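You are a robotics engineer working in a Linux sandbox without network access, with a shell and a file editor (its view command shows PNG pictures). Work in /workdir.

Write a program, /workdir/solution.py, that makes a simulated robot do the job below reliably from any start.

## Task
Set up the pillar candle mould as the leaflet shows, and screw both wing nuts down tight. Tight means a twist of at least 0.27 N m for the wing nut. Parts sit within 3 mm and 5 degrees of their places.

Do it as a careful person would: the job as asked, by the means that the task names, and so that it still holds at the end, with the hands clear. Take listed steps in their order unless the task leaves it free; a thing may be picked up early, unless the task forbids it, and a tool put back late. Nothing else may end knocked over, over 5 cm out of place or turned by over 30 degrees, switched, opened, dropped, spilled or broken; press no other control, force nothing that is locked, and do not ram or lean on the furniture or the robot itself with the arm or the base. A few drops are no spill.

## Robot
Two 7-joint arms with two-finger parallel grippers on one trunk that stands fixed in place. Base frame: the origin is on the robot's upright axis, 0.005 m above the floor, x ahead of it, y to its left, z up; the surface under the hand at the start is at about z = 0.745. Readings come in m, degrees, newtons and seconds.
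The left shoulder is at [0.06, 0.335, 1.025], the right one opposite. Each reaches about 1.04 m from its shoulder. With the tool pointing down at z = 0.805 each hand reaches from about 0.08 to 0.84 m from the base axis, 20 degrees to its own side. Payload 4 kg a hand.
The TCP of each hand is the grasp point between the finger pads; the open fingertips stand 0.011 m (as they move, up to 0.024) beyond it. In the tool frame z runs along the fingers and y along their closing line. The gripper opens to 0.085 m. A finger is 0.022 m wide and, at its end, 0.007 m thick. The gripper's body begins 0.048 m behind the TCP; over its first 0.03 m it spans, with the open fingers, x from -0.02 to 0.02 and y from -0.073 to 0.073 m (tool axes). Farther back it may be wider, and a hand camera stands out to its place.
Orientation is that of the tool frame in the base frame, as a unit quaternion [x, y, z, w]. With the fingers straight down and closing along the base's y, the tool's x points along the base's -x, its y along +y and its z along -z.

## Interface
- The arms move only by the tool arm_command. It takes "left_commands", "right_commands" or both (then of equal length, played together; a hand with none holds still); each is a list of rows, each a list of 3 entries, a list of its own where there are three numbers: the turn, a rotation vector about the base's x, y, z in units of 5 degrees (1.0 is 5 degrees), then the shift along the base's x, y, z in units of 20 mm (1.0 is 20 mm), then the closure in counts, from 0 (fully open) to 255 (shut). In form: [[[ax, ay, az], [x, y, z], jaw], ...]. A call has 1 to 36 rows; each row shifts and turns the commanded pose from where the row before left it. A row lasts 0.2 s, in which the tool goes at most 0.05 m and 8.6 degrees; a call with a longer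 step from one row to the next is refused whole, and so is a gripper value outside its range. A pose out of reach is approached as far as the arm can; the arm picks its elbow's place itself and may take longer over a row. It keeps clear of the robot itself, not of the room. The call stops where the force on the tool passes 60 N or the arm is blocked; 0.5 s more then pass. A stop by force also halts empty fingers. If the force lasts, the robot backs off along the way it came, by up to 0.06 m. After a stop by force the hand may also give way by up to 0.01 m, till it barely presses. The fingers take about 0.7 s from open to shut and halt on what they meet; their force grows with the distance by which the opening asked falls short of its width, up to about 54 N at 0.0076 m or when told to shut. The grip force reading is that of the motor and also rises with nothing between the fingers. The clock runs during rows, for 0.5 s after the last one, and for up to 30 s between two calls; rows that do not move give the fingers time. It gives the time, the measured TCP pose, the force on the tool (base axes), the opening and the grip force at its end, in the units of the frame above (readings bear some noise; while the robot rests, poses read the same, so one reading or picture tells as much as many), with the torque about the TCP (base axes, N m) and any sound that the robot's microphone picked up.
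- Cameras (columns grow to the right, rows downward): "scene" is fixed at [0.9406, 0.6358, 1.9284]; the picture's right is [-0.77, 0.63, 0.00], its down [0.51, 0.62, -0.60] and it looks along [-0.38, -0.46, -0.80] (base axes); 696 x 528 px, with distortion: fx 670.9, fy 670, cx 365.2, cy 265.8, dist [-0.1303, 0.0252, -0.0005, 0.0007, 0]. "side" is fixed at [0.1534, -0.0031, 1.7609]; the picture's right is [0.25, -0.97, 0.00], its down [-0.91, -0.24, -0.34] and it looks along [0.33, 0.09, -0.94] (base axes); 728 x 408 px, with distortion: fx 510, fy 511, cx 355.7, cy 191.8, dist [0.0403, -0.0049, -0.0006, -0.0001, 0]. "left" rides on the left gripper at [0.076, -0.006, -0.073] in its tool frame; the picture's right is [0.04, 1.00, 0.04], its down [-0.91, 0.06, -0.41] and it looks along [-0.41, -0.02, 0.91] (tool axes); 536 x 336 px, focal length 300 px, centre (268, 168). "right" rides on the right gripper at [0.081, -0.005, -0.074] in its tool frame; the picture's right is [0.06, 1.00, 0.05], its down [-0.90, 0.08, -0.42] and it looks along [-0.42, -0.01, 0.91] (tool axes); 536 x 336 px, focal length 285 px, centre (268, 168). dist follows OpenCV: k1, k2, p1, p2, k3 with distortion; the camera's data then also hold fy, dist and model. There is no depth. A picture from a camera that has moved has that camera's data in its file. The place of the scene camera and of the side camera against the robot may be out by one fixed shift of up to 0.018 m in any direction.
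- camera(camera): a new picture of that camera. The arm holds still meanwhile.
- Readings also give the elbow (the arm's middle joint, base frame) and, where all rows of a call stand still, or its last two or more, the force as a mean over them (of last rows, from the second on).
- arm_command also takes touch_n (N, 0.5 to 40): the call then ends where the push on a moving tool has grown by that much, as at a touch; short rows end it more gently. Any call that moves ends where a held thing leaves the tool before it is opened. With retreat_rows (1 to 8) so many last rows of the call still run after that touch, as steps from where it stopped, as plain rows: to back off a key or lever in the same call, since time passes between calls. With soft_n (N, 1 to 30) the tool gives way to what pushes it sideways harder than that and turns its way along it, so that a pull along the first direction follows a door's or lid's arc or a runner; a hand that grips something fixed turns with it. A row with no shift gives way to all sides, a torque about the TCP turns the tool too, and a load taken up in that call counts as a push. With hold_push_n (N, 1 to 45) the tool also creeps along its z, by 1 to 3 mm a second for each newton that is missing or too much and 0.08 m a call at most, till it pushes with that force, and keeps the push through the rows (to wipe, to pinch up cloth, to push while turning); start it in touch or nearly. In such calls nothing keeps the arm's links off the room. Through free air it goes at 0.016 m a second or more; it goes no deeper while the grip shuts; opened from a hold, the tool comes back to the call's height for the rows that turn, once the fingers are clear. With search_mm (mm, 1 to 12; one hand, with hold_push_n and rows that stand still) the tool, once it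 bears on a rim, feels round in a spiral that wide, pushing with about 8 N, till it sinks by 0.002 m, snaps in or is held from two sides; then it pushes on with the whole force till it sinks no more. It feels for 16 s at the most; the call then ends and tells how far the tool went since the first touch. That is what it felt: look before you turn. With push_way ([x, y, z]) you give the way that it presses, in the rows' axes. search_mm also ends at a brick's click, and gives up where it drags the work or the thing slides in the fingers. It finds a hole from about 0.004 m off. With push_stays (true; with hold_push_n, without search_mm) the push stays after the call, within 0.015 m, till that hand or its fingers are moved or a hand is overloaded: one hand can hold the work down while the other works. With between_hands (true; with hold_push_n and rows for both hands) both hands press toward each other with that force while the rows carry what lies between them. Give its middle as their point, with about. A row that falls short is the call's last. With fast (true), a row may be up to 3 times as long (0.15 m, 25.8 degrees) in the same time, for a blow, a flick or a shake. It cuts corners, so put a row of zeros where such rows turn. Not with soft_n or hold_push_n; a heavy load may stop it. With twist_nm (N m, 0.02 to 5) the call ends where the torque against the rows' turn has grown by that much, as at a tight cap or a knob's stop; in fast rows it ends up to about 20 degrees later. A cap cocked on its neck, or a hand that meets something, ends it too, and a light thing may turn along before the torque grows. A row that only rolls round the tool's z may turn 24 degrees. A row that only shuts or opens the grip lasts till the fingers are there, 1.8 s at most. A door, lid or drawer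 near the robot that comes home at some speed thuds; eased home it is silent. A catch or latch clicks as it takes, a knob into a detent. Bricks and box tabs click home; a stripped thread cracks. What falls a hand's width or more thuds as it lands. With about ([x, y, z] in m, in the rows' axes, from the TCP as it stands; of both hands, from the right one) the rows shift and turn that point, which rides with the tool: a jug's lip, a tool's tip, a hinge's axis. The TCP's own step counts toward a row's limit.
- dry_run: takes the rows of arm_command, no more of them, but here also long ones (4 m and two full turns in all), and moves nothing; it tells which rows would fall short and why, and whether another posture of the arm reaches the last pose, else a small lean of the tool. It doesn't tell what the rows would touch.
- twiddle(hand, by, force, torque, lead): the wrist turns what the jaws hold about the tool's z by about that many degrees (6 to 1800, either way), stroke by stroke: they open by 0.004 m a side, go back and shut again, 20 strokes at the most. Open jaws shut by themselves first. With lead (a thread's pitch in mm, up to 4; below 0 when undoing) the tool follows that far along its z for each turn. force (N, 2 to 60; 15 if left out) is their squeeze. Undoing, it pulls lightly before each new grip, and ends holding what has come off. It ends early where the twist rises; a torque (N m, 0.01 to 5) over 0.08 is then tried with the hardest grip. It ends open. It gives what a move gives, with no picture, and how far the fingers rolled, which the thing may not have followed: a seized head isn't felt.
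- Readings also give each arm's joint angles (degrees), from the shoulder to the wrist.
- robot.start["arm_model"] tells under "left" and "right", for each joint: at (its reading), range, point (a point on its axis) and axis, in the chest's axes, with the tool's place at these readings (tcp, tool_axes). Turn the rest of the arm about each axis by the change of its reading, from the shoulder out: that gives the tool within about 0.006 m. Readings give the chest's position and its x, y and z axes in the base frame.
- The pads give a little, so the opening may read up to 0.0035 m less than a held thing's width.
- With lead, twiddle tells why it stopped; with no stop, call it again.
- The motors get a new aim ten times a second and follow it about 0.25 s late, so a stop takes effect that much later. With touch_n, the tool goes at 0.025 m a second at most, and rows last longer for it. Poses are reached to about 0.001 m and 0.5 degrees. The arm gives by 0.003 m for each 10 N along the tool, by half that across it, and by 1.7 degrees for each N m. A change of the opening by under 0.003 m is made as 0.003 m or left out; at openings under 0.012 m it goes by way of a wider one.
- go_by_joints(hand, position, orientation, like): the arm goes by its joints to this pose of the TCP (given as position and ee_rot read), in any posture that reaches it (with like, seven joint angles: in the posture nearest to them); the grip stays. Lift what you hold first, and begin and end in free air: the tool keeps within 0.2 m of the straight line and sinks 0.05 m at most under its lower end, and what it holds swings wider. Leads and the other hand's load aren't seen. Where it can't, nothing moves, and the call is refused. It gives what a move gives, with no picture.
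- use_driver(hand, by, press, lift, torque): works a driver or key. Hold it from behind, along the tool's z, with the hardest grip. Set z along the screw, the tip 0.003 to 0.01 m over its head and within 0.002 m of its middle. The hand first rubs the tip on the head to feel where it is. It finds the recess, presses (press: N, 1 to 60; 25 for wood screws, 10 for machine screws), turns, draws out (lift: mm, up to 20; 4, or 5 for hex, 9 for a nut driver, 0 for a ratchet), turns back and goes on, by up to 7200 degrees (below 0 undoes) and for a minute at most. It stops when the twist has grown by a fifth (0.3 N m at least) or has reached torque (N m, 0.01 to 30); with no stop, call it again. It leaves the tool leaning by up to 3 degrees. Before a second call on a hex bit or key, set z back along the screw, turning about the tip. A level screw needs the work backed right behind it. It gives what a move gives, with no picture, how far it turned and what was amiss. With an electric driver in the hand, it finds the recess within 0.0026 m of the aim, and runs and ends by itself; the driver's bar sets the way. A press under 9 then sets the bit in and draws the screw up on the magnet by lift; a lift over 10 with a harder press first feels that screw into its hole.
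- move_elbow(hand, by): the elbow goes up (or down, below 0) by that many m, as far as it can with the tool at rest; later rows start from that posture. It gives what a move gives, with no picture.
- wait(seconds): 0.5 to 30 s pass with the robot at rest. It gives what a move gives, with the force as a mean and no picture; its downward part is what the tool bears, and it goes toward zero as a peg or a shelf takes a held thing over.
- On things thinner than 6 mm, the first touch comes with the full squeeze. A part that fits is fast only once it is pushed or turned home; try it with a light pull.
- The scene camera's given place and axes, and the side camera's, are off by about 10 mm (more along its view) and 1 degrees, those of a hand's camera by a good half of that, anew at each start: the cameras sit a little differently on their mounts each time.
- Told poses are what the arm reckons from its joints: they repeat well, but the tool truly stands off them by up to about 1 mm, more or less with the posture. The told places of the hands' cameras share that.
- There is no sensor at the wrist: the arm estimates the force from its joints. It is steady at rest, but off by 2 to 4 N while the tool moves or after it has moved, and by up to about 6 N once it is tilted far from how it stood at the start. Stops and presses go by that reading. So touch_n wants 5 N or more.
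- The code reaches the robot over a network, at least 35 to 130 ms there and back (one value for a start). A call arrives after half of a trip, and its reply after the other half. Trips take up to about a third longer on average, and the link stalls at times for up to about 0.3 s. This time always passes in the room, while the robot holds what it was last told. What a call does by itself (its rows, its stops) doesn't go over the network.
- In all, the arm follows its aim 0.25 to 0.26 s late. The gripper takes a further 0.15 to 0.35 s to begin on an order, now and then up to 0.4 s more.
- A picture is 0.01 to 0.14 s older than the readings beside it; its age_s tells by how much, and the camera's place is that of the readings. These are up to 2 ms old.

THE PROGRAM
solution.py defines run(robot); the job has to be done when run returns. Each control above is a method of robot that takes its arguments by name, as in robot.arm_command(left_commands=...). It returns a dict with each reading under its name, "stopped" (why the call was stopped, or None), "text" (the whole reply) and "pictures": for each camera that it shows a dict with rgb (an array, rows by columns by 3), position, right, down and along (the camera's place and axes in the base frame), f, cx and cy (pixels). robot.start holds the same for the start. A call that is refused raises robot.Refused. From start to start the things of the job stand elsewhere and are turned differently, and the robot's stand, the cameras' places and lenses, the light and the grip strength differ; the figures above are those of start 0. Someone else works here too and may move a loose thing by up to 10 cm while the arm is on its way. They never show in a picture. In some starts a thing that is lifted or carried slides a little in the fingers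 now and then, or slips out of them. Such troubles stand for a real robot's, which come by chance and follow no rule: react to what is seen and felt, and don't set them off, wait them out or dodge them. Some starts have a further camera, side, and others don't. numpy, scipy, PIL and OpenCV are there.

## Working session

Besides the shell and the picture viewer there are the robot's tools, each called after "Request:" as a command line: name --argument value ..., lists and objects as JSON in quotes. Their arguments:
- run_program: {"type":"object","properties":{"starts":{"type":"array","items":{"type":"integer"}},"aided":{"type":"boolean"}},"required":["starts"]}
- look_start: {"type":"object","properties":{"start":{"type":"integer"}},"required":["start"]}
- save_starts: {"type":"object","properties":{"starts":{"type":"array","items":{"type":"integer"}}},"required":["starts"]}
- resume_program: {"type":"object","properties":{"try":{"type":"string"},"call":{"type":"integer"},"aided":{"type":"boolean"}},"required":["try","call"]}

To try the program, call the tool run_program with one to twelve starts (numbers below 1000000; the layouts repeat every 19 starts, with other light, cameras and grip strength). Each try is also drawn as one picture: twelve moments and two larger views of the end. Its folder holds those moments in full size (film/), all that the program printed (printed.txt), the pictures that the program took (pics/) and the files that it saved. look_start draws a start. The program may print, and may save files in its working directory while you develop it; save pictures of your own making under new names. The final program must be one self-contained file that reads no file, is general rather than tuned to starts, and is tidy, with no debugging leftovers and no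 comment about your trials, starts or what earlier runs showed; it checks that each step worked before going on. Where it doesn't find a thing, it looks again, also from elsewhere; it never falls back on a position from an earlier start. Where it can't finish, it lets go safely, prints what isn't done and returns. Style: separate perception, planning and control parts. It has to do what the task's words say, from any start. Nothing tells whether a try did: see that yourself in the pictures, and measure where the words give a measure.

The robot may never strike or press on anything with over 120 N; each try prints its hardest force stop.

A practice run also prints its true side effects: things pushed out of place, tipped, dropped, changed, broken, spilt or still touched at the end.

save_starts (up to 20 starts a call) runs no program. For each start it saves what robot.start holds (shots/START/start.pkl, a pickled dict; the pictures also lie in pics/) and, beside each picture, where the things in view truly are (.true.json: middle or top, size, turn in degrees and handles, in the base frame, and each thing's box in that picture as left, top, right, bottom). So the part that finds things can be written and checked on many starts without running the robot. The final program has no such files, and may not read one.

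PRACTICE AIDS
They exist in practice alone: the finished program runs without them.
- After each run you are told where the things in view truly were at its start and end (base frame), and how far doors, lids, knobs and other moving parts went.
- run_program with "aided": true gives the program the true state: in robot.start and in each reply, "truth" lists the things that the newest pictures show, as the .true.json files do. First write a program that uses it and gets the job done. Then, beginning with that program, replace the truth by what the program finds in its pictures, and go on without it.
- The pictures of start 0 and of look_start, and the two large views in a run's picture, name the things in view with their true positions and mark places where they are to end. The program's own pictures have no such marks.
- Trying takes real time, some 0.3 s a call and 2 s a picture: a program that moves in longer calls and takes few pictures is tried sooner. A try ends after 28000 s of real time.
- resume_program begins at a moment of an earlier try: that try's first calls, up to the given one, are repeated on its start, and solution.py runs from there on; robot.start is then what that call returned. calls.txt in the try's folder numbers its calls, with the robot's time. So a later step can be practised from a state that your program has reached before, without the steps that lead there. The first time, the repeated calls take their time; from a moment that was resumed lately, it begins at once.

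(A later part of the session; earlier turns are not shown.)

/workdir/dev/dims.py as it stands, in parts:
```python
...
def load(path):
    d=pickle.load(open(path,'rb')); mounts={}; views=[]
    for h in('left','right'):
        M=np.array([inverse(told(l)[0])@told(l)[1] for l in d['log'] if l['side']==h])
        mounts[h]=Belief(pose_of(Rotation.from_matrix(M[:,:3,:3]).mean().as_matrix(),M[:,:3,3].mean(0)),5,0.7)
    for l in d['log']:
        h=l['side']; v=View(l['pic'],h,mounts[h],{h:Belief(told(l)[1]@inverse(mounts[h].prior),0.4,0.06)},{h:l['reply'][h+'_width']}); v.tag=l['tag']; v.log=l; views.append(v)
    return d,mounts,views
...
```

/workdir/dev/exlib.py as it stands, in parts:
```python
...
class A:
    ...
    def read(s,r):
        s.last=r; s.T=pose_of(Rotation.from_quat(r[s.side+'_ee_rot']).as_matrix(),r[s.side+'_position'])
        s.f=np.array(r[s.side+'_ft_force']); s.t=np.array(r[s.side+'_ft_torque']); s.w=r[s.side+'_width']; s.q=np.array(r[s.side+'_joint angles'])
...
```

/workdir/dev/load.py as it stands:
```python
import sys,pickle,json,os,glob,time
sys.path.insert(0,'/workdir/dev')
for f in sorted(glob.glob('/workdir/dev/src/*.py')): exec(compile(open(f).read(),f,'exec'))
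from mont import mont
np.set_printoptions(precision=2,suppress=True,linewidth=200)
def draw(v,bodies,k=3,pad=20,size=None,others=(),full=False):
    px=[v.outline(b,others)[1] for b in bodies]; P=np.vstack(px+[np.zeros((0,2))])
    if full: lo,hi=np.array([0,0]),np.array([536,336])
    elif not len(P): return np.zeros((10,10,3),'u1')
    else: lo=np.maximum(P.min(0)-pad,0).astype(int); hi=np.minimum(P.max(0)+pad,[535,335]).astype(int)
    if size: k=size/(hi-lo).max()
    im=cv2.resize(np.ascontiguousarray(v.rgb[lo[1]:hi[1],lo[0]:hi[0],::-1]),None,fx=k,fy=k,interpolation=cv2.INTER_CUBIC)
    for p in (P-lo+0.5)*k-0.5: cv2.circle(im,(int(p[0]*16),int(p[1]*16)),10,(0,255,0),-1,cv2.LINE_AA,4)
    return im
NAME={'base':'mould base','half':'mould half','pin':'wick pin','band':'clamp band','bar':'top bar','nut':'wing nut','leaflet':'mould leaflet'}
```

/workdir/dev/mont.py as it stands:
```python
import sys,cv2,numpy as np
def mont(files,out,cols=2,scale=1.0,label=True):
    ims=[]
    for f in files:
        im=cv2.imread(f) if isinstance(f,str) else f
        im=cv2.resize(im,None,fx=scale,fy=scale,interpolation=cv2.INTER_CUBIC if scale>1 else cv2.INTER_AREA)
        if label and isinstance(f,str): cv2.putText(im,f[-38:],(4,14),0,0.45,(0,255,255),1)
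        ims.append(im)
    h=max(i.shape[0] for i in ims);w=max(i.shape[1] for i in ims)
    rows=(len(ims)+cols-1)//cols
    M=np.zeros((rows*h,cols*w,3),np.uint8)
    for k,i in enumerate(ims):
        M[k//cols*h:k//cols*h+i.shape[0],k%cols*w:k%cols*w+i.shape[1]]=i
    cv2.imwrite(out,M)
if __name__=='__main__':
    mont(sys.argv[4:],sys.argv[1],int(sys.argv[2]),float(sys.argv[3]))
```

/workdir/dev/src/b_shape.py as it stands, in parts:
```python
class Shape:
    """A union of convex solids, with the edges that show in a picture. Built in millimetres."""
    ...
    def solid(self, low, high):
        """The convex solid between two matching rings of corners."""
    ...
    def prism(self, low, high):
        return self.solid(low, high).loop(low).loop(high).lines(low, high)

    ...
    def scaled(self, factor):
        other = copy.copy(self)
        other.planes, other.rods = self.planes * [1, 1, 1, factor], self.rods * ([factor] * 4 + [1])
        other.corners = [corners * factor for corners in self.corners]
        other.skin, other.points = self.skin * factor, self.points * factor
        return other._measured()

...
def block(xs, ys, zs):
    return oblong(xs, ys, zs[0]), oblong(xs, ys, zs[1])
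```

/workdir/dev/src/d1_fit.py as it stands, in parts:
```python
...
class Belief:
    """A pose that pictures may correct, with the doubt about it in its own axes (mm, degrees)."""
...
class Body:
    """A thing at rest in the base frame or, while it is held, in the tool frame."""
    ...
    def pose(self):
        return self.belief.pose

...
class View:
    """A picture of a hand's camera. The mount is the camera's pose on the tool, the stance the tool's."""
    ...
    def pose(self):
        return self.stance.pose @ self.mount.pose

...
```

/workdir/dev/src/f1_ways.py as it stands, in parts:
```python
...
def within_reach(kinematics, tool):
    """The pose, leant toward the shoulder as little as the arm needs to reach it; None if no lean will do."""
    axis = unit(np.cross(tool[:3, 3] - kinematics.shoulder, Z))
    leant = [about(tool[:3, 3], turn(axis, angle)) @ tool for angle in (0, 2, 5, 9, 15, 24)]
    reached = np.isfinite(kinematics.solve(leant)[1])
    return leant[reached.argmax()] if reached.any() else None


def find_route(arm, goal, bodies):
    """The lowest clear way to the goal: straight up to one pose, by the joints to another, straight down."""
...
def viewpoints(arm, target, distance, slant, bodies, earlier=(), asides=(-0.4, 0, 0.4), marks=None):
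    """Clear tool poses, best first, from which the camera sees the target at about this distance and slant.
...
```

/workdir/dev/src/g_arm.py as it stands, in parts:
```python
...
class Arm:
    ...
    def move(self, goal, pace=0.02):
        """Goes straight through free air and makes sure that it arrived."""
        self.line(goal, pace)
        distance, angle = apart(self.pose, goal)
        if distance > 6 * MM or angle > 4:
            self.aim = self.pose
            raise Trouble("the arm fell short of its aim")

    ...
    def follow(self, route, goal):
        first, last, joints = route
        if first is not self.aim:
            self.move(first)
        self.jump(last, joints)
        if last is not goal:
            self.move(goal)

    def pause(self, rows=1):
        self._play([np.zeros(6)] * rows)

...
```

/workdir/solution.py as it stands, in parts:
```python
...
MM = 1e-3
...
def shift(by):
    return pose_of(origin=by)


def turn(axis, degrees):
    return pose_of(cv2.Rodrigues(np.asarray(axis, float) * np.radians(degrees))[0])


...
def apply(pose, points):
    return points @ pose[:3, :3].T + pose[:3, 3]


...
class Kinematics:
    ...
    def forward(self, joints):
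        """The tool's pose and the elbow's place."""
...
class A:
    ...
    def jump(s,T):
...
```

```bash
cd /workdir && cat > dev/truthlib.py <<'EOF'
import pickle
NAME={'base':'mould base','half':'mould half','pin':'wick pin','band':'clamp band','bar':'top bar','nut':'wing nut','leaflet':'mould leaflet'}
@lru_cache(None)
def true_shape(kind,k):
    return globals()[kind+'_shape']().scaled(k)
def true_body(t,k):
    kind={v:n for n,v in NAME.items()}.get(t['name'])
    if kind is None:
        if 'board' not in t['name']: return None
        return Body('board',Shape(8).prism(*block(t['size'][0]/MM,t['size'][1]/MM,(0,11))),Belief(shift(t['centre'][:2]+[t['foot_top_z'][0]])@turn(Z,t['yaw'])))
    s=true_shape(kind,1.0 if kind=='leaflet' else k)
    return Body(kind,s,Belief(shift(t['centre'])@turn(Z,t['yaw']+(90 if kind=='leaflet' else 0))@turn(Y if kind in('half','bar') else X,t['tilt'])@shift(-s.middle)))
EOF
cat > dev/gather2.py <<'EOF'
def run(robot):
    import time
    arms={h:Arm(robot,h) for h in('left','right')}; L,R=arms.values(); log=[]; seen={}
    def shoot(a,tag):
        a.pause(); r=robot.camera(camera=a.side); log.append(dict(tag=tag,side=a.side,pic=r['pictures'][a.side],width=a.width,pose=a.pose,truth=r['truth'],joints=a.joints))
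        for t in r['truth']: seen[t['name'],tuple(t['centre'])]=t
        return View(r['pictures'][a.side],a.mount,a.width)
    def posture(a,q): a.jump(a.kinematics.forward(q),q)
    PARK=[0,-25,0,110,0,90,0]
    posture(R,[0,-10,0,100,0,60,0]); shoot(R,'survey')
    posture(L,[0,-10,0,100,0,60,0]); shoot(L,'survey')
    posture(R,[35,-5,0,95,0,47,0]); shoot(R,'survey'); posture(R,PARK)
    posture(L,[35,-5,0,95,0,47,0]); shoot(L,'survey')
    for t in robot.start['truth']: seen[t['name'],tuple(t['centre'])]=t
    k=[t for t in seen.values() if t['name']=='mould base'][0]['size'][0]/0.17
    bodies=[b for b in (true_body(t,k) for t in seen.values()) if b]
    of=lambda kind:[b for b in bodies if b.kind==kind]
    base=of('base')[0]; z=base.pose[2,3]; boards=sorted(of('board'),key=lambda b:-b.pose[1,3])
    wall=max(0.46,apply(boards[0].pose,boards[0].shape.skin)[:,1].max()+0.03)
    bodies+= [Body('table',Shape(1e4).solid(*block(3000,3000,(-100,0))),Belief(shift(Z*z))),Body('wall',Shape(1e4).solid(*block(3000,(0,500),(0,3000))),Belief(shift(Y*wall)))]
    def views(a,b,tag,n,dist,slant,target=None,**k):
        V=[]
        for i in range(n):
            t0=time.process_time()
            for goal in itertools.islice(viewpoints(a,b.middle if target is None else target,dist,slant,bodies,V,**k),10):
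                route=find_route(a,goal,bodies)
                if route: break
            else: print('no view',tag); continue
            t0=time.process_time()-t0
            try: a.follow(route,goal)
            except Trouble as e: print('TROUBLE',tag,e); continue
            V.append(shoot(a,tag)); print(tag,round(t0,2),a.joints,np.round(a.joints-route[2]),np.round(a.pose[:3,3],3))
    views(L,base,'base',4,0.23,30,asides=(0,))
    views(L,boards[0],'board',2,0.33,20,target=boards[0].middle+Z*0.02,asides=(0,))
    for b in of('pin')+of('half'): views(L,b,b.kind,2,0.19,30)
    if L.aim[2,3]<1.04: L.move(within_reach(L.kinematics,shift(Z*(1.04-L.aim[2,3]))@L.aim))
    posture(L,PARK)
    views(R,base,'base',4,0.23,30,asides=(0,))
    views(R,boards[1],'board',2,0.33,20,target=boards[1].middle+Z*0.02,asides=(0,))
    for b in of('band')+of('bar')+of('nut'): views(R,b,b.kind,2,0.14 if b.kind=='nut' else 0.17,25)
    pickle.dump(dict(log=log,start=robot.start,mounts={h:a.mount.prior for h,a in arms.items()},truth=list(seen.values())),open('log.pkl','wb'))
EOF
cat dev/src/*.py dev/truthlib.py dev/gather2.py > solution.py; python3 -c "import solution"
```

```text
(no output)
```

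Request:
run_program --starts '[19,26]' --aided true

```text
start 19: the program ran to its end; ended at 139 s after 102 calls; force stops 0; side effects: none; picture: runs/018_start19/film.png
truly, at the start (base frame, m): mould base middle [0.547, -0.068, 0.808], turned 105.0 degrees; wick pin middle [0.474, 0.194, 0.813], turned -152.0 degrees; mould half middle [0.492, 0.377, 0.804], turned 47.0 degrees; mould half middle [0.557, 0.354, 0.804], turned -4.0 degrees; clamp band middle [0.49, -0.258, 0.767], turned 121.0 degrees; top bar middle [0.698, -0.285, 0.77], turned 48.0 degrees; wing nut middle [0.535, -0.188, 0.763], turned -172.0 degrees; wing nut middle [0.627, -0.183, 0.762], turned 124.0 degrees; mould half board middle [0.59, 0.278, 0.751], turned -94.0 degrees; mould clamp board middle [0.612, -0.299, 0.755], turned -88.0 degrees
truly, at the end (base frame, m): mould base middle [0.547, -0.068, 0.808], turned 105.0 degrees; wick pin middle [0.474, 0.194, 0.813], turned -152.0 degrees; mould half middle [0.492, 0.377, 0.804], turned 47.0 degrees; mould half middle [0.557, 0.354, 0.804], turned -4.0 degrees; clamp band middle [0.49, -0.258, 0.767], turned 121.0 degrees; top bar middle [0.698, -0.285, 0.77], turned 48.0 degrees; wing nut middle [0.535, -0.188, 0.763], turned -172.0 degrees; wing nut middle [0.627, -0.183, 0.762], turned 124.0 degrees; mould clamp board middle [0.612, -0.299, 0.755], turned -88.0 degrees; mould leaflet middle [0.877, -0.009, 0.878], turned -87.0 degrees
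21.8 -48.5 -10.4  -9.1] [-4.  4. -6.  1.  3. -6. -2.] [0.499 0.013 0.903]
base 0.05 [ 38.   23.9   0.9 119.2  61.   -6.1  19.9] [ 1. -0.  1.  0. -0. -0. -0.] [ 0.486 -0.03   0.921]
board 0.02 [ -8.2  19.8 -29.1  98.5  21.6  46.7  29.7] [ 1. -0.  1. -0. -0.  0.  0.] [0.56  0.235 0.996]
board 0.03 [  0.2  38.7   0.   60.5   0.1  80.9 -30.2] [-0.  0.  0. -0.  0.  0.  0.] [0.633 0.327 0.993]
pin 0.04 [ 22.2  35.  -15.8  90.1  26.7  70.6 -48.4] [-0.  0. -1. -0.  0.  0. -0.] [0.477 0.172 0.907]
pin 0.04 [ -0.6  21.5 -14.1 112.6   7.1  46.7 -47.5] [ 1.  2.  1.  2.  1. -4. -1.] [0.43  0.263 0.892]
half 0.04 [ -8.8  30.8 -13.7  96.7   8.8  53.4 -38.4] [ 1. -0.  1.  0. -1. -0.  1.] [0.521 0.326 0.891]
half 0.05 [-14.   22.  -28.  118.1  44.7  39.5  14.2] [ 1. -0.  2.  0. -1. -1.  1.] [0.48  0.357 0.898]
half 0.04 [ -6.1  32.1 -14.4  95.4  33.3  44.8  32.4] [ 0. -0.  1.  0. -0. -0.  0.] [0.603 0.376 0.906]
half 0.06 [-14.   28.5 -15.1 101.    9.1  51.6  84.8] [-0. -0. -0.  0.  0. -0. -0.] [0.498 0.355 0.892]
base 0.02 [  2.4  30.6 -14.3  89.8 -14.8  56.   -6.5] [ 0. -0.  1.  0. -1. -0.  1.] [ 0.531 -0.125  0.944]
base 0.02 [ 34.8  49.7 -13.7  51.8  24.3  93.9 -16.7] [ 0. -0.  1.  0. -1. -0.  0.] [ 0.537 -0.031  0.951]
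base 0.02 [  6.6  29.2 -43.2  99.   44.   51.8  50.5] [ 1. -1.  2. -0. -1. -1.  1.] [ 0.51  -0.079  0.952]
base 0.03 [ -9.8  29.8 -46.4  99.8  24.   41.  135.1] [-1.  0. -1.  0.  1.  0. -1.] [ 0.527 -0.097  0.952]
board 0.02 [ -3.4  37.1 -16.6  61.4   9.9  82.9 108.9] [-1.  0. -2. -0.  1.  0. -0.] [ 0.616 -0.283  1.014]
board 0.02 [ -9.2  42.1  15.2  57.6 -28.7  89.4  53.6] [ 0.  0.  0. -0. -0.  0.  0.] [ 0.628 -0.386  0.997]
band 0.04 [ -7.   41.1  -1.2  89.3 -12.8  65.8  72.8] [-1. -0. -1.  0.  1. -0. -1.] [ 0.499 -0.31   0.847]
band 0.03 [ -4.7  26.5 -14.6 116.4  10.5  38.3  73.3] [ 0. -0.  0.  0. -0. -0.  0.] [ 0.431 -0.288  0.847]
bar 0.04 [ -8.2  40.5 -15.4  90.8  20.9  31.   72. ] [-0. -0. -0.  0.  1. -0. -0.] [ 0.671 -0.318  0.856]
bar 0.04 [-3.7 54.3 -0.9 57.1  0.5 68.4 33.1] [-1. -0. -1.  0.  0. -1. -0.] [ 0.694 -0.364  0.847]
nut 0.04 [ -7.3  48.4 -15.9  83.2  -3.4  62.7  57.2] [-0.  0. -1. -0.  1. -0. -1.] [ 0.531 -0.239  0.816]
nut 0.05 [  2.6  36.3 -15.8 105.7  14.6  40.   63.1] [-1.  2. -1.  1.  2. -3. -2.] [ 0.486 -0.227  0.816]
nut 0.06 [ 11.9  48.3 -13.8  78.5  37.6  51.5  46.3] [ 1.  1.  1.  1.  1. -3. -1.] [ 0.666 -0.217  0.834]
nut 0.05 [  0.   48.  -14.1  80.1  13.2  53.5  12.7] [ 1. -0.  1.  0. -1. -0.  1.] [ 0.612 -0.254  0.813]

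start 26: the program ran to its end; ended at 128 s after 96 calls; force stops 0; side effects: none; picture: runs/018_start26/film.png
truly, at the start (base frame, m): mould base middle [0.608, -0.101, 0.808], turned 161.0 degrees; wick pin middle [0.683, 0.164, 0.813], turned -101.0 degrees; mould half middle [0.531, 0.287, 0.804], turned -38.0 degrees; mould half middle [0.616, 0.023, 0.759], turned -2.0 degrees; clamp band middle [0.486, -0.426, 0.768], turned 35.0 degrees; top bar middle [0.626, -0.369, 0.771], turned -91.0 degrees; wing nut middle [0.595, -0.222, 0.754], turned 41.0 degrees; wing nut middle [0.401, -0.43, 0.754], turned 78.0 degrees; mould clamp board middle [0.549, -0.367, 0.756], turned -91.0 degrees; mould half board middle [0.603, 0.239, 0.751], turned -98.0 degrees; mould leaflet middle [0.843, -0.091, 0.878], turned -99.0 degrees
truly, at the end (base frame, m): mould base middle [0.608, -0.101, 0.808], turned 161.0 degrees; wick pin middle [0.683, 0.164, 0.813], turned -101.0 degrees; mould half middle [0.531, 0.287, 0.804], turned -38.0 degrees; mould half middle [0.616, 0.023, 0.759], turned -2.0 degrees; clamp band middle [0.539, -0.418, 0.768], turned 36.0 degrees; top bar middle [0.626, -0.369, 0.771], turned -91.0 degrees; wing nut middle [0.595, -0.222, 0.754], turned 41.0 degrees; wing nut middle [0.401, -0.43, 0.754], turned 78.0 degrees; mould clamp board middle [0.549, -0.367, 0.756], turned -91.0 degrees
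10.  -0.  10.] [ 0.54  -0.021  0.904]
base 0.04 [ 36.7  61.3 -12.1  23.9  10.7  95.4 -11.5] [ 1.  0.  3. -1. -2.  0.  1.] [ 0.588 -0.098  0.949]
board 0.02 [  3.9  37.6 -13.2  61.1   8.1  82.2 -15.5] [ 1. -0.  2. -0. -1.  0.  1.] [0.612 0.228 1.007]
board 0.02 [ 12.5  28.4 -27.1  87.1  35.1  68.1   9.7] [ 2. -1.  3.  0. -2. -1.  1.] [0.542 0.168 0.988]
pin 0.05 [ 17.1  42.3 -15.9  75.2  34.3  62.   15.6] [-0.  0. -1.  0.  1.  0. -0.] [0.637 0.163 0.91 ]
pin 0.04 [  2.2  51.3 -15.3  53.8  12.3  76.1  15.1] [-0. -0. -0.  0.  0. -0. -0.] [0.682 0.239 0.906]
half 0.03 [ -4.   45.5 -14.4  68.3   7.6  87.1  20.3] [ 0. -0.  1.  0. -0. -0.  0.] [0.538 0.297 0.91 ]
half 0.05 [ -4.3  38.4 -28.2  86.5  25.5  79.5  59.1] [ 1. -0.  2. -0. -1. -0.  1.] [0.479 0.294 0.91 ]
half 0.03 [ 21.2  45.2 -15.6  79.3  13.1  57.3  50.6] [-0.  0. -1.  0.  1.  0. -0.] [0.54  0.054 0.845]
half 0.04 [ 16.9  58.3  -1.   49.4 -17.1  82.3  16.3] [-0.  0. -1. -0.  1.  0. -0.] [0.612 0.059 0.86 ]
base 0.03 [ 18.4  26.5 -15.1  96.6  25.4  42.9  42.2] [ 0. -0. -0.  0.  0.  0. -1.] [ 0.556 -0.114  0.945]
base 0.02 [ -0.5  37.8 -14.9  76.3 -11.7  63.4  -5.9] [ 0. -0.  0. -0.  0.  0.  0.] [ 0.595 -0.15   0.947]
base 0.02 [34.8 54.7 -1.3 40.7 17.3 96.2 -5.5] [-0. -0. -1.  0.  1. -0. -0.] [ 0.596 -0.056  0.947]
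base 0.04 [-16.6  24.6 -28.7 122.4 -75.6  12.5   5.1] [ 1. -0.  1.  0. -2.  1.  1.] [ 0.535 -0.156  0.923]
board 0.02 [-26.2  17.3  -0.9  98.  -21.8  59.6   5.4] [-1.  0. -1. -0.  0. -0. -0.] [ 0.505 -0.429  1.002]
board 0.02 [ 15.5  14.   -1.  103.4  21.9  54.6   2.2] [-1. -0. -1.  0.  0. -0. -0.] [ 0.5   -0.297  0.998]
band 0.03 [ -3.7  31.3   0.5 105.3  28.   45.6  14.1] [ 0. -0.  0.  0. -0. -0.  1.] [ 0.493 -0.464  0.865]
band 0.04 [ -5.1  25.5  15.2 117.6 -10.7  38.2 -32.8] [ 0. -0.  0.  0. -0.  0.  0.] [ 0.417 -0.434  0.846]
bar 0.03 [  2.7  32.   -0.3 113.9   4.3  14.4  -7. ] [-0.  0. -0. -0. -0.  0.  0.] [ 0.564 -0.308  0.83 ]
bar 0.03 [-1.210e+01  3.180e+01  0.000e+00  1.163e+02 -1.890e+01  1.280e+01
 -1.000e-01] [-0. -0.  0.  0. -1. -0.  1.] [ 0.546 -0.41   0.825]
nut 0.04 [ -5.3  37.4 -14.6 111.6 -13.5  17.  -23. ] [ 0.  0.  0. -0. -1.  0.  1.] [ 0.547 -0.219  0.806]
nut 0.04 [  6.   41.7 -14.3  96.4  13.6  43.4   3.2] [ 0. -0.  1.  0. -1. -0.  1.] [ 0.531 -0.201  0.804]
nut 0.04 [ -8.8  32.8   0.6 114.2  22.   47.1  -7.7] [ 1. -0.  1.  0. -0. -0.  0.] [ 0.38  -0.468  0.824]
nut 0.04 [-11.   28.1 -13.  127.9  49.7  35.3  15.7] [ 2. -0.  2.  0. -1. -1.  1.] [ 0.384 -0.442  0.822]
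```

```bash
cd /workdir && sed -i 's/; print(tag,round(t0,2).*$//' dev/gather2.py && cat dev/src/*.py dev/truthlib.py dev/gather2.py > solution.py; python3 -c "import solution"
```

```text
(no output)
```

Request:
run_program --starts '[20,21,22,23,24,25,27,28,29]' --aided true

```text
start 20: the program ran to its end; ended at 126 s after 95 calls; force stops 0; side effects: none; picture: runs/019_start20/film.png
truly, at the start (base frame, m): mould base middle [0.517, -0.042, 0.814], turned -172.0 degrees; wick pin middle [0.644, 0.299, 0.818], turned 12.0 degrees; mould half middle [0.42, 0.142, 0.81], turned 107.0 degrees; mould half middle [0.646, 0.2, 0.81], turned 118.0 degrees; clamp band middle [0.376, -0.263, 0.773], turned -147.0 degrees; top bar middle [0.575, -0.351, 0.775], turned -85.0 degrees; wing nut middle [0.502, -0.444, 0.768], turned 140.0 degrees; wing nut middle [0.441, -0.384, 0.768], turned -98.0 degrees; mould clamp board middle [0.49, -0.359, 0.76], turned -85.0 degrees; mould half board middle [0.551, 0.225, 0.756], turned -107.0 degrees; mould leaflet middle [0.782, -0.105, 0.883], turned -96.0 degrees
truly, at the end (base frame, m): mould base middle [0.517, -0.042, 0.814], turned -172.0 degrees; wick pin middle [0.644, 0.299, 0.818], turned 12.0 degrees; mould half middle [0.42, 0.142, 0.81], turned 107.0 degrees; mould half middle [0.646, 0.2, 0.81], turned 118.0 degrees; clamp band middle [0.376, -0.263, 0.773], turned -147.0 degrees; top bar middle [0.575, -0.351, 0.775], turned -85.0 degrees; wing nut middle [0.502, -0.444, 0.768], turned 140.0 degrees; wing nut middle [0.441, -0.384, 0.768], turned -98.0 degrees; mould clamp board middle [0.49, -0.359, 0.76], turned -85.0 degrees

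start 21: the program ran to its end; ended at 126 s after 95 calls; force stops 0; side effects: none; picture: runs/019_start21/film.png
truly, at the start (base frame, m): mould base middle [0.551, 0.136, 0.812], turned -145.0 degrees; wick pin middle [0.53, 0.468, 0.816], turned 166.0 degrees; mould half middle [0.392, 0.373, 0.807], turned 97.0 degrees; mould half middle [0.542, 0.336, 0.807], turned 140.0 degrees; clamp band middle [0.446, -0.133, 0.77], turned 146.0 degrees; top bar middle [0.627, -0.139, 0.772], turned -90.0 degrees; wing nut middle [0.456, -0.25, 0.765], turned -106.0 degrees; wing nut middle [0.533, -0.252, 0.765], turned 70.0 degrees; mould half board middle [0.48, 0.449, 0.753], turned -84.0 degrees; mould clamp board middle [0.546, -0.139, 0.758], turned -90.0 degrees; mould leaflet middle [0.783, 0.179, 0.881], turned -83.0 degrees
truly, at the end (base frame, m): mould base middle [0.551, 0.136, 0.812], turned -145.0 degrees; wick pin middle [0.53, 0.468, 0.816], turned 166.0 degrees; mould half middle [0.392, 0.373, 0.807], turned 97.0 degrees; mould half middle [0.542, 0.336, 0.807], turned 140.0 degrees; clamp band middle [0.446, -0.133, 0.77], turned 146.0 degrees; top bar middle [0.627, -0.139, 0.772], turned -90.0 degrees; wing nut middle [0.456, -0.25, 0.765], turned -106.0 degrees; wing nut middle [0.533, -0.252, 0.765], turned 70.0 degrees; mould clamp board middle [0.546, -0.139, 0.758], turned -90.0 degrees

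start 22: the program ran to its end; ended at 119 s after 94 calls; force stops 0; side effects: none; picture: runs/019_start22/film.png
truly, at the start (base frame, m): mould base middle [0.544, -0.131, 0.819], turned 72.0 degrees; wick pin middle [0.659, 0.142, 0.824], turned 87.0 degrees; mould half middle [0.533, 0.188, 0.815], turned 35.0 degrees; mould half middle [0.501, 0.105, 0.815], turned -120.0 degrees; clamp band middle [0.417, -0.278, 0.779], turned 124.0 degrees; top bar middle [0.579, -0.395, 0.782], turned 42.0 degrees; wing nut middle [0.633, -0.434, 0.774], turned 93.0 degrees; wing nut middle [0.514, -0.396, 0.774], turned -23.0 degrees; mould clamp board middle [0.512, -0.379, 0.767], turned -108.0 degrees; mould half board middle [0.566, 0.188, 0.762], turned -110.0 degrees; mould leaflet middle [0.819, -0.135, 0.89], turned -95.0 degrees
truly, at the end (base frame, m): mould base middle [0.544, -0.131, 0.819], turned 72.0 degrees; wick pin middle [0.659, 0.142, 0.824], turned 87.0 degrees; mould half middle [0.533, 0.188, 0.815], turned 35.0 degrees; mould half middle [0.501, 0.105, 0.815], turned -120.0 degrees; clamp band middle [0.417, -0.278, 0.779], turned 124.0 degrees; top bar middle [0.579, -0.395, 0.782], turned 42.0 degrees; wing nut middle [0.633, -0.434, 0.774], turned 93.0 degrees; wing nut middle [0.514, -0.396, 0.774], turned -23.0 degrees; mould clamp board middle [0.512, -0.379, 0.767], turned -108.0 degrees; mould leaflet middle [0.819, -0.135, 0.89], turned -95.0 degrees
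TROUBLE base the arm finds no way: it found no way there; nothing moved

start 23: the program ran to its end; ended at 132 s after 102 calls; force stops 0; side effects: none; picture: runs/019_start23/film.png
truly, at the start (base frame, m): mould base middle [0.464, -0.015, 0.824], turned -151.0 degrees; wick pin middle [0.542, 0.374, 0.829], turned -9.0 degrees; mould half middle [0.417, 0.239, 0.819], turned 13.0 degrees; mould half middle [0.432, 0.408, 0.819], turned 145.0 degrees; clamp band middle [0.441, -0.267, 0.78], turned 76.0 degrees; top bar middle [0.559, -0.299, 0.78], turned -157.0 degrees; wing nut middle [0.362, -0.29, 0.775], turned 82.0 degrees; wing nut middle [0.612, -0.344, 0.765], turned 13.0 degrees; mould clamp board middle [0.48, -0.267, 0.767], turned -105.0 degrees; mould half board middle [0.519, 0.282, 0.763], turned -94.0 degrees
truly, at the end (base frame, m): mould base middle [0.464, -0.015, 0.824], turned -151.0 degrees; wick pin middle [0.542, 0.374, 0.829], turned -9.0 degrees; mould half middle [0.417, 0.239, 0.819], turned 13.0 degrees; mould half middle [0.432, 0.408, 0.819], turned 145.0 degrees; clamp band middle [0.441, -0.267, 0.78], turned 76.0 degrees; top bar middle [0.559, -0.299, 0.78], turned -157.0 degrees; wing nut middle [0.362, -0.29, 0.775], turned 82.0 degrees; wing nut middle [0.612, -0.344, 0.765], turned 13.0 degrees; mould clamp board middle [0.48, -0.267, 0.767], turned -105.0 degrees; mould leaflet middle [0.787, -0.017, 0.89], turned -96.0 degrees

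start 24: the program ran to its end; ended at 128 s after 95 calls; force stops 0; side effects: none; picture: runs/019_start24/film.png
truly, at the start (base frame, m): mould base middle [0.64, 0.13, 0.805], turned 149.0 degrees; wick pin middle [0.462, 0.272, 0.81], turned 93.0 degrees; mould half middle [0.57, 0.487, 0.802], turned -93.0 degrees; mould half middle [0.503, 0.374, 0.802], turned -168.0 degrees; clamp band middle [0.466, -0.118, 0.765], turned -22.0 degrees; top bar middle [0.68, -0.136, 0.768], turned -94.0 degrees; wing nut middle [0.637, -0.257, 0.761], turned -5.0 degrees; wing nut middle [0.576, -0.117, 0.761], turned -130.0 degrees; mould clamp board middle [0.601, -0.13, 0.753], turned -94.0 degrees; mould half board middle [0.54, 0.401, 0.749], turned -80.0 degrees
truly, at the end (base frame, m): mould base middle [0.64, 0.13, 0.805], turned 149.0 degrees; wick pin middle [0.462, 0.272, 0.81], turned 93.0 degrees; mould half middle [0.57, 0.487, 0.802], turned -93.0 degrees; mould half middle [0.503, 0.374, 0.802], turned -168.0 degrees; clamp band middle [0.466, -0.118, 0.765], turned -22.0 degrees; top bar middle [0.68, -0.136, 0.768], turned -94.0 degrees; wing nut middle [0.637, -0.257, 0.761], turned -5.0 degrees; wing nut middle [0.576, -0.117, 0.761], turned -130.0 degrees; mould clamp board middle [0.601, -0.13, 0.753], turned -94.0 degrees; mould leaflet middle [0.872, 0.152, 0.876], turned -85.0 degrees

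start 25: the program ran to its end; ended at 132 s after 97 calls; force stops 0; side effects: none; picture: runs/019_start25/film.png
truly, at the start (base frame, m): mould base middle [0.492, 0.053, 0.814], turned 114.0 degrees; wick pin middle [0.383, 0.384, 0.818], turned -74.0 degrees; mould half middle [0.4, 0.226, 0.81], turned 104.0 degrees; mould half middle [0.516, 0.202, 0.81], turned -116.0 degrees; clamp band middle [0.476, -0.378, 0.773], turned -90.0 degrees; top bar middle [0.611, -0.253, 0.775], turned -73.0 degrees; wing nut middle [0.574, -0.382, 0.769], turned 103.0 degrees; wing nut middle [0.512, -0.148, 0.767], turned 152.0 degrees; mould clamp board middle [0.544, -0.275, 0.761], turned -80.0 degrees; mould half board middle [0.494, 0.329, 0.758], turned -79.0 degrees; mould leaflet middle [0.793, 0.038, 0.885], turned -84.0 degrees
truly, at the end (base frame, m): mould base middle [0.492, 0.053, 0.814], turned 114.0 degrees; wick pin middle [0.383, 0.384, 0.818], turned -74.0 degrees; mould half middle [0.4, 0.226, 0.81], turned 104.0 degrees; mould half middle [0.516, 0.202, 0.81], turned -116.0 degrees; clamp band middle [0.476, -0.378, 0.773], turned -90.0 degrees; top bar middle [0.611, -0.253, 0.775], turned -73.0 degrees; wing nut middle [0.574, -0.382, 0.769], turned 103.0 degrees; wing nut middle [0.512, -0.148, 0.767], turned 152.0 degrees; mould clamp board middle [0.544, -0.275, 0.761], turned -80.0 degrees; mould leaflet middle [0.793, 0.038, 0.885], turned -84.0 degrees

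start 27: the program ran to its end; ended at 139 s after 95 calls; force stops 0; side effects: none; picture: runs/019_start27/film.png
truly, at the start (base frame, m): mould base middle [0.518, -0.137, 0.822], turned 160.0 degrees; wick pin middle [0.557, 0.172, 0.827], turned 50.0 degrees; mould half middle [0.565, 0.061, 0.818], turned -48.0 degrees; mould half middle [0.432, 0.245, 0.818], turned -98.0 degrees; clamp band middle [0.352, -0.443, 0.781], turned 147.0 degrees; top bar middle [0.559, -0.368, 0.784], turned 86.0 degrees; wing nut middle [0.443, -0.289, 0.776], turned -143.0 degrees; wing nut middle [0.424, -0.411, 0.776], turned -134.0 degrees; mould leaflet middle [0.751, -0.119, 0.891], turned -91.0 degrees; mould clamp board middle [0.47, -0.393, 0.768], turned -72.0 degrees; mould half board middle [0.464, 0.148, 0.764], turned -82.0 degrees
truly, at the end (base frame, m): mould base middle [0.518, -0.137, 0.822], turned 160.0 degrees; wick pin middle [0.557, 0.172, 0.827], turned 50.0 degrees; mould half middle [0.565, 0.061, 0.818], turned -48.0 degrees; mould half middle [0.432, 0.245, 0.818], turned -98.0 degrees; clamp band middle [0.352, -0.443, 0.781], turned 147.0 degrees; top bar middle [0.559, -0.368, 0.784], turned 86.0 degrees; wing nut middle [0.443, -0.289, 0.776], turned -143.0 degrees; wing nut middle [0.424, -0.411, 0.776], turned -134.0 degrees; mould clamp board middle [0.47, -0.393, 0.768], turned -72.0 degrees; black bag middle [0.188, 0.714, 0.957], its own corners [[0.053, 0.52, 0.957], [0.316, 0.516, 0.959], [0.323, 0.916, 0.956], [0.059, 0.92, 0.956]], 100% lying open

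start 28: the program ran to its end; ended at 136 s after 95 calls; force stops 0; side effects: none; picture: runs/019_start28/film.png
truly, at the start (base frame, m): mould base middle [0.577, 0.153, 0.808], turned -164.0 degrees; wick pin middle [0.412, 0.509, 0.814], turned 102.0 degrees; mould half middle [0.517, 0.48, 0.806], turned -84.0 degrees; mould half middle [0.578, 0.329, 0.806], turned -119.0 degrees; clamp band middle [0.453, -0.232, 0.77], turned 61.0 degrees; top bar middle [0.681, -0.182, 0.773], turned -76.0 degrees; wing nut middle [0.474, -0.161, 0.765], turned 169.0 degrees; wing nut middle [0.574, -0.163, 0.766], turned 99.0 degrees; mould clamp board middle [0.598, -0.202, 0.758], turned -76.0 degrees; mould half board middle [0.532, 0.434, 0.754], turned -97.0 degrees; mould leaflet middle [0.838, 0.043, 0.881], turned -85.0 degrees
truly, at the end (base frame, m): mould base middle [0.577, 0.153, 0.808], turned -164.0 degrees; wick pin middle [0.412, 0.509, 0.814], turned 102.0 degrees; mould half middle [0.517, 0.48, 0.806], turned -84.0 degrees; mould half middle [0.578, 0.329, 0.806], turned -119.0 degrees; clamp band middle [0.453, -0.232, 0.77], turned 61.0 degrees; top bar middle [0.681, -0.182, 0.773], turned -76.0 degrees; wing nut middle [0.474, -0.161, 0.765], turned 169.0 degrees; wing nut middle [0.574, -0.163, 0.766], turned 99.0 degrees; mould clamp board middle [0.598, -0.202, 0.758], turned -76.0 degrees; mould leaflet middle [0.838, 0.043, 0.881], turned -85.0 degrees

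start 29: the program ran to its end; ended at 136 s after 97 calls; force stops 0; side effects: none; picture: runs/019_start29/film.png
truly, at the start (base frame, m): mould base middle [0.441, -0.041, 0.815], turned -100.0 degrees; wick pin middle [0.396, 0.144, 0.82], turned -162.0 degrees; mould half middle [0.521, 0.188, 0.81], turned -33.0 degrees; mould half middle [0.567, 0.322, 0.81], turned 44.0 degrees; clamp band middle [0.396, -0.226, 0.769], turned 133.0 degrees; top bar middle [0.5, -0.344, 0.769], turned 24.0 degrees; wing nut middle [0.433, -0.47, 0.764], turned -2.0 degrees; wing nut middle [0.516, -0.239, 0.763], turned -87.0 degrees; mould clamp board middle [0.43, -0.355, 0.757], turned -99.0 degrees; mould half board middle [0.472, 0.222, 0.754], turned -105.0 degrees; mould leaflet middle [0.716, -0.101, 0.881], turned -92.0 degrees
truly, at the end (base frame, m): mould base middle [0.441, -0.041, 0.815], turned -100.0 degrees; wick pin middle [0.396, 0.144, 0.82], turned -162.0 degrees; mould half middle [0.521, 0.188, 0.81], turned -33.0 degrees; mould half middle [0.567, 0.322, 0.81], turned 44.0 degrees; clamp band middle [0.396, -0.226, 0.769], turned 133.0 degrees; top bar middle [0.5, -0.344, 0.769], turned 24.0 degrees; wing nut middle [0.433, -0.47, 0.764], turned -2.0 degrees; wing nut middle [0.516, -0.239, 0.763], turned -87.0 degrees; mould clamp board middle [0.43, -0.355, 0.757], turned -99.0 degrees; mould leaflet middle [0.716, -0.101, 0.881], turned -92.0 degrees
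```

Request:
run_program --starts '[30,31,32,33,34,35,36,37]' --aided true

```text
start 30: the program ran to its end; ended at 116 s after 95 calls; force stops 0; side effects: none; picture: runs/020_start30/film.png
truly, at the start (base frame, m): mould base middle [0.444, -0.151, 0.819], turned -122.0 degrees; wick pin middle [0.387, 0.237, 0.823], turned 26.0 degrees; mould half middle [0.598, 0.148, 0.814], turned -2.0 degrees; mould half middle [0.374, 0.133, 0.814], turned 44.0 degrees; clamp band middle [0.516, -0.329, 0.776], turned -98.0 degrees; top bar middle [0.55, -0.461, 0.776], turned -137.0 degrees; wing nut middle [0.387, -0.409, 0.772], turned 49.0 degrees; wing nut middle [0.429, -0.498, 0.771], turned 15.0 degrees; mould clamp board middle [0.473, -0.44, 0.764], turned -93.0 degrees; mould leaflet middle [0.757, -0.151, 0.888], turned -94.0 degrees; mould half board middle [0.478, 0.145, 0.76], turned -97.0 degrees
truly, at the end (base frame, m): mould base middle [0.444, -0.151, 0.819], turned -122.0 degrees; wick pin middle [0.387, 0.237, 0.823], turned 26.0 degrees; mould half middle [0.598, 0.148, 0.814], turned -2.0 degrees; mould half middle [0.374, 0.133, 0.814], turned 44.0 degrees; clamp band middle [0.516, -0.329, 0.776], turned -98.0 degrees; top bar middle [0.55, -0.461, 0.776], turned -137.0 degrees; wing nut middle [0.402, -0.468, 0.772], turned 37.0 degrees; wing nut middle [0.429, -0.498, 0.771], turned 15.0 degrees; mould clamp board middle [0.473, -0.44, 0.764], turned -93.0 degrees; black bag middle [0.231, 0.713, 0.953], its own corners [[0.087, 0.526, 0.953], [0.35, 0.51, 0.956], [0.375, 0.908, 0.953], [0.112, 0.925, 0.953]], 100% lying open

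start 31: the program ran to its end; ended at 123 s after 95 calls; force stops 0; side effects: none; picture: runs/020_start31/film.png
truly, at the start (base frame, m): mould base middle [0.581, -0.038, 0.82], turned 15.0 degrees; wick pin middle [0.659, 0.268, 0.825], turned 163.0 degrees; mould half middle [0.563, 0.327, 0.816], turned -63.0 degrees; mould half middle [0.531, 0.268, 0.816], turned 14.0 degrees; clamp band middle [0.558, -0.218, 0.78], turned 127.0 degrees; top bar middle [0.633, -0.332, 0.779], turned -40.0 degrees; wing nut middle [0.437, -0.416, 0.775], turned -11.0 degrees; wing nut middle [0.459, -0.219, 0.776], turned -17.0 degrees; mould half board middle [0.654, 0.272, 0.764], turned -98.0 degrees; mould clamp board middle [0.567, -0.323, 0.768], turned -98.0 degrees
truly, at the end (base frame, m): mould base middle [0.581, -0.038, 0.82], turned 15.0 degrees; wick pin middle [0.659, 0.268, 0.825], turned 163.0 degrees; mould half middle [0.563, 0.327, 0.816], turned -63.0 degrees; mould half middle [0.531, 0.268, 0.816], turned 14.0 degrees; clamp band middle [0.558, -0.218, 0.78], turned 127.0 degrees; top bar middle [0.633, -0.332, 0.779], turned -40.0 degrees; wing nut middle [0.437, -0.416, 0.775], turned -11.0 degrees; wing nut middle [0.459, -0.219, 0.776], turned -17.0 degrees; mould clamp board middle [0.567, -0.323, 0.768], turned -98.0 degrees

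start 32: the program ran to its end; ended at 128 s after 99 calls; force stops 0; side effects: none; picture: runs/020_start32/film.png
truly, at the start (base frame, m): mould base middle [0.524, -0.129, 0.821], turned -99.0 degrees; wick pin middle [0.53, 0.095, 0.826], turned 24.0 degrees; mould half middle [0.482, 0.238, 0.817], turned 143.0 degrees; mould half middle [0.391, 0.107, 0.817], turned -132.0 degrees; clamp band middle [0.391, -0.379, 0.78], turned -65.0 degrees; top bar middle [0.587, -0.368, 0.782], turned -86.0 degrees; wing nut middle [0.381, -0.285, 0.775], turned 63.0 degrees; wing nut middle [0.484, -0.526, 0.765], turned 173.0 degrees; mould half board middle [0.514, 0.143, 0.764], turned -97.0 degrees; mould clamp board middle [0.507, -0.374, 0.768], turned -86.0 degrees; mould leaflet middle [0.795, -0.123, 0.891], turned -94.0 degrees
truly, at the end (base frame, m): mould base middle [0.524, -0.129, 0.821], turned -99.0 degrees; wick pin middle [0.53, 0.095, 0.826], turned 24.0 degrees; mould half middle [0.482, 0.238, 0.817], turned 143.0 degrees; mould half middle [0.391, 0.107, 0.817], turned -132.0 degrees; clamp band middle [0.391, -0.379, 0.78], turned -65.0 degrees; top bar middle [0.587, -0.368, 0.782], turned -86.0 degrees; wing nut middle [0.381, -0.285, 0.775], turned 63.0 degrees; wing nut middle [0.484, -0.526, 0.765], turned 173.0 degrees; mould clamp board middle [0.507, -0.374, 0.768], turned -86.0 degrees; black bag middle [0.257, 0.709, 0.957], its own corners [[0.116, 0.52, 0.957], [0.378, 0.507, 0.96], [0.398, 0.906, 0.957], [0.135, 0.919, 0.957]], 100% lying open

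start 33: the program ran to its end; ended at 133 s after 95 calls; force stops 0; side effects: none; picture: runs/020_start33/film.png
truly, at the start (base frame, m): mould base middle [0.525, 0.068, 0.812], turned -46.0 degrees; wick pin middle [0.576, 0.431, 0.816], turned 77.0 degrees; mould half middle [0.677, 0.355, 0.807], turned 179.0 degrees; mould half middle [0.457, 0.396, 0.807], turned 154.0 degrees; clamp band middle [0.437, -0.279, 0.766], turned 35.0 degrees; top bar middle [0.637, -0.217, 0.768], turned -77.0 degrees; wing nut middle [0.451, -0.099, 0.751], turned -18.0 degrees; wing nut middle [0.604, -0.101, 0.761], turned -163.0 degrees; mould clamp board middle [0.554, -0.236, 0.754], turned -77.0 degrees; mould half board middle [0.555, 0.345, 0.75], turned -84.0 degrees
truly, at the end (base frame, m): mould base middle [0.525, 0.068, 0.812], turned -46.0 degrees; wick pin middle [0.576, 0.431, 0.816], turned 77.0 degrees; mould half middle [0.677, 0.355, 0.807], turned 179.0 degrees; mould half middle [0.457, 0.396, 0.807], turned 154.0 degrees; clamp band middle [0.437, -0.279, 0.766], turned 35.0 degrees; top bar middle [0.637, -0.217, 0.768], turned -77.0 degrees; wing nut middle [0.451, -0.099, 0.751], turned -18.0 degrees; wing nut middle [0.604, -0.101, 0.761], turned -163.0 degrees; mould clamp board middle [0.554, -0.236, 0.754], turned -77.0 degrees; mould leaflet middle [0.828, 0.089, 0.877], turned -89.0 degrees

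start 34: the program ran to its end; ended at 138 s after 97 calls; force stops 0; side effects: none; picture: runs/020_start34/film.png
truly, at the start (base frame, m): mould base middle [0.456, -0.007, 0.824], turned 0.0 degrees; wick pin middle [0.609, 0.247, 0.828], turned 158.0 degrees; mould half middle [0.402, 0.249, 0.819], turned 19.0 degrees; mould half middle [0.507, 0.233, 0.819], turned -60.0 degrees; clamp band middle [0.446, -0.305, 0.78], turned -150.0 degrees; top bar middle [0.59, -0.329, 0.782], turned -99.0 degrees; wing nut middle [0.56, -0.209, 0.775], turned 153.0 degrees; wing nut middle [0.542, -0.432, 0.775], turned -80.0 degrees; mould half board middle [0.474, 0.281, 0.763], turned -85.0 degrees; mould leaflet middle [0.777, -0.053, 0.89], turned -88.0 degrees; mould clamp board middle [0.516, -0.318, 0.767], turned -99.0 degrees
truly, at the end (base frame, m): mould base middle [0.456, -0.007, 0.824], turned 0.0 degrees; wick pin middle [0.609, 0.247, 0.828], turned 158.0 degrees; mould half middle [0.402, 0.249, 0.819], turned 19.0 degrees; mould half middle [0.507, 0.233, 0.819], turned -60.0 degrees; clamp band middle [0.446, -0.305, 0.78], turned -150.0 degrees; top bar middle [0.59, -0.329, 0.782], turned -99.0 degrees; wing nut middle [0.56, -0.209, 0.775], turned 153.0 degrees; wing nut middle [0.542, -0.432, 0.775], turned -80.0 degrees; mould clamp board middle [0.516, -0.318, 0.767], turned -99.0 degrees; mould half board middle [0.474, 0.281, 0.763], turned -85.0 degrees

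start 35: the program ran to its end; ended at 136 s after 95 calls; force stops 0; side effects: none; picture: runs/020_start35/film.png
truly, at the start (base frame, m): mould base middle [0.591, -0.095, 0.808], turned 166.0 degrees; wick pin middle [0.772, 0.284, 0.813], turned 131.0 degrees; mould half middle [0.763, 0.098, 0.804], turned 169.0 degrees; mould half middle [0.654, 0.142, 0.804], turned 157.0 degrees; clamp band middle [0.518, -0.292, 0.764], turned -142.0 degrees; top bar middle [0.708, -0.322, 0.766], turned 95.0 degrees; wing nut middle [0.627, -0.395, 0.759], turned 115.0 degrees; wing nut middle [0.666, -0.397, 0.759], turned -111.0 degrees; mould clamp board middle [0.635, -0.335, 0.752], turned -90.0 degrees; mould half board middle [0.663, 0.192, 0.749], turned -97.0 degrees
truly, at the end (base frame, m): mould base middle [0.591, -0.095, 0.808], turned 166.0 degrees; wick pin middle [0.772, 0.284, 0.813], turned 131.0 degrees; mould half middle [0.763, 0.098, 0.804], turned 169.0 degrees; mould half middle [0.654, 0.142, 0.804], turned 157.0 degrees; clamp band middle [0.518, -0.292, 0.764], turned -142.0 degrees; top bar middle [0.708, -0.322, 0.766], turned 95.0 degrees; wing nut middle [0.627, -0.395, 0.759], turned 115.0 degrees; wing nut middle [0.666, -0.397, 0.759], turned -111.0 degrees; mould clamp board middle [0.635, -0.335, 0.752], turned -90.0 degrees; mould leaflet middle [0.917, -0.096, 0.875], turned -93.0 degrees

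start 36: the program ran to its end; ended at 148 s after 99 calls; force stops 0; side effects: none; picture: runs/020_start36/film.png
truly, at the start (base frame, m): mould base middle [0.627, -0.06, 0.82], turned 40.0 degrees; wick pin middle [0.749, 0.293, 0.824], turned -15.0 degrees; mould half middle [0.679, 0.142, 0.815], turned -69.0 degrees; mould half middle [0.584, 0.319, 0.815], turned -23.0 degrees; clamp band middle [0.465, -0.402, 0.776], turned 173.0 degrees; top bar middle [0.64, -0.357, 0.778], turned -103.0 degrees; wing nut middle [0.421, -0.309, 0.765], turned 70.0 degrees; wing nut middle [0.674, -0.398, 0.772], turned -129.0 degrees; mould clamp board middle [0.565, -0.34, 0.764], turned -103.0 degrees; mould half board middle [0.618, 0.22, 0.759], turned -103.0 degrees
truly, at the end (base frame, m): mould base middle [0.627, -0.06, 0.82], turned 40.0 degrees; wick pin middle [0.749, 0.293, 0.824], turned -15.0 degrees; mould half middle [0.679, 0.142, 0.815], turned -69.0 degrees; mould half middle [0.584, 0.319, 0.815], turned -23.0 degrees; clamp band middle [0.465, -0.402, 0.776], turned 173.0 degrees; top bar middle [0.64, -0.357, 0.778], turned -103.0 degrees; wing nut middle [0.421, -0.309, 0.765], turned 70.0 degrees; wing nut middle [0.674, -0.398, 0.772], turned -129.0 degrees; mould clamp board middle [0.565, -0.34, 0.764], turned -103.0 degrees; mould leaflet middle [0.871, -0.107, 0.887], turned -96.0 degrees

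start 37: the program ran to its end; ended at 148 s after 101 calls; force stops 0; side effects: none; picture: runs/020_start37/film.png
truly, at the start (base frame, m): mould base middle [0.525, -0.014, 0.81], turned 53.0 degrees; wick pin middle [0.403, 0.179, 0.816], turned -38.0 degrees; mould half middle [0.438, 0.329, 0.807], turned 116.0 degrees; mould half middle [0.565, 0.189, 0.807], turned -168.0 degrees; clamp band middle [0.445, -0.448, 0.767], turned -23.0 degrees; top bar middle [0.645, -0.313, 0.774], turned -91.0 degrees; wing nut middle [0.521, -0.445, 0.757], turned -87.0 degrees; wing nut middle [0.549, -0.333, 0.766], turned -171.0 degrees; mould clamp board middle [0.559, -0.311, 0.759], turned -91.0 degrees; mould half board middle [0.5, 0.29, 0.754], turned -92.0 degrees; mould leaflet middle [0.815, -0.025, 0.881], turned -84.0 degrees
truly, at the end (base frame, m): mould base middle [0.525, -0.014, 0.81], turned 53.0 degrees; wick pin middle [0.403, 0.179, 0.816], turned -38.0 degrees; mould half middle [0.438, 0.329, 0.807], turned 116.0 degrees; mould half middle [0.565, 0.189, 0.807], turned -168.0 degrees; clamp band middle [0.445, -0.448, 0.767], turned -23.0 degrees; top bar middle [0.645, -0.313, 0.774], turned -91.0 degrees; wing nut middle [0.521, -0.445, 0.757], turned -87.0 degrees; wing nut middle [0.549, -0.333, 0.766], turned -171.0 degrees; mould clamp board middle [0.559, -0.311, 0.759], turned -91.0 degrees; mould leaflet middle [0.815, -0.025, 0.881], turned -84.0 degrees
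```

```bash
cd /workdir && cat >> dev/load.py <<'EOF'
exec(open('/workdir/dev/truthlib.py').read())
class NS:
    def __init__(s,**k): s.__dict__.update(k)
def dataset(s):
    d=pickle.load(open(glob.glob(f'/workdir/runs/0[12][890]_start{s}/log.pkl')[0] if s!=20 else '/workdir/runs/019_start20/log.pkl','rb'))
    mounts={h:Belief(m,5,0.7) for h,m in d['mounts'].items()}; views=[]
    for l in d['log']:
        v=View(l['pic'],mounts[l['side']],l['width']); v.tag=l['tag']; v.side=l['side']; v.truth=l['truth']; v.log=l; views.append(v)
    k=[t for t in d['truth'] if t['name']=='mould base'][0]['size'][0]/0.17
    return NS(views=views,mounts=mounts,k=k,truth=d['truth'],start=d['start'],bodies=[b for b in (true_body(t,k) for t in d['truth']) if b],
              of=lambda tag,side=None:[v for v in views if v.tag==tag and side in(None,v.side)])
EOF
cat > /tmp/t.py <<'EOF'
exec(open('/workdir/dev/load.py').read())
ims=[]
for s in (26,27,28,35):
    D=dataset(s); V=D.of('survey'); ims+=[np.ascontiguousarray(V[i].rgb[...,::-1]) for i in (1,3,0)]
mont(ims,'/workdir/view/a.png',3)
EOF
python3 /tmp/t.py
```

```text
(no output)
```

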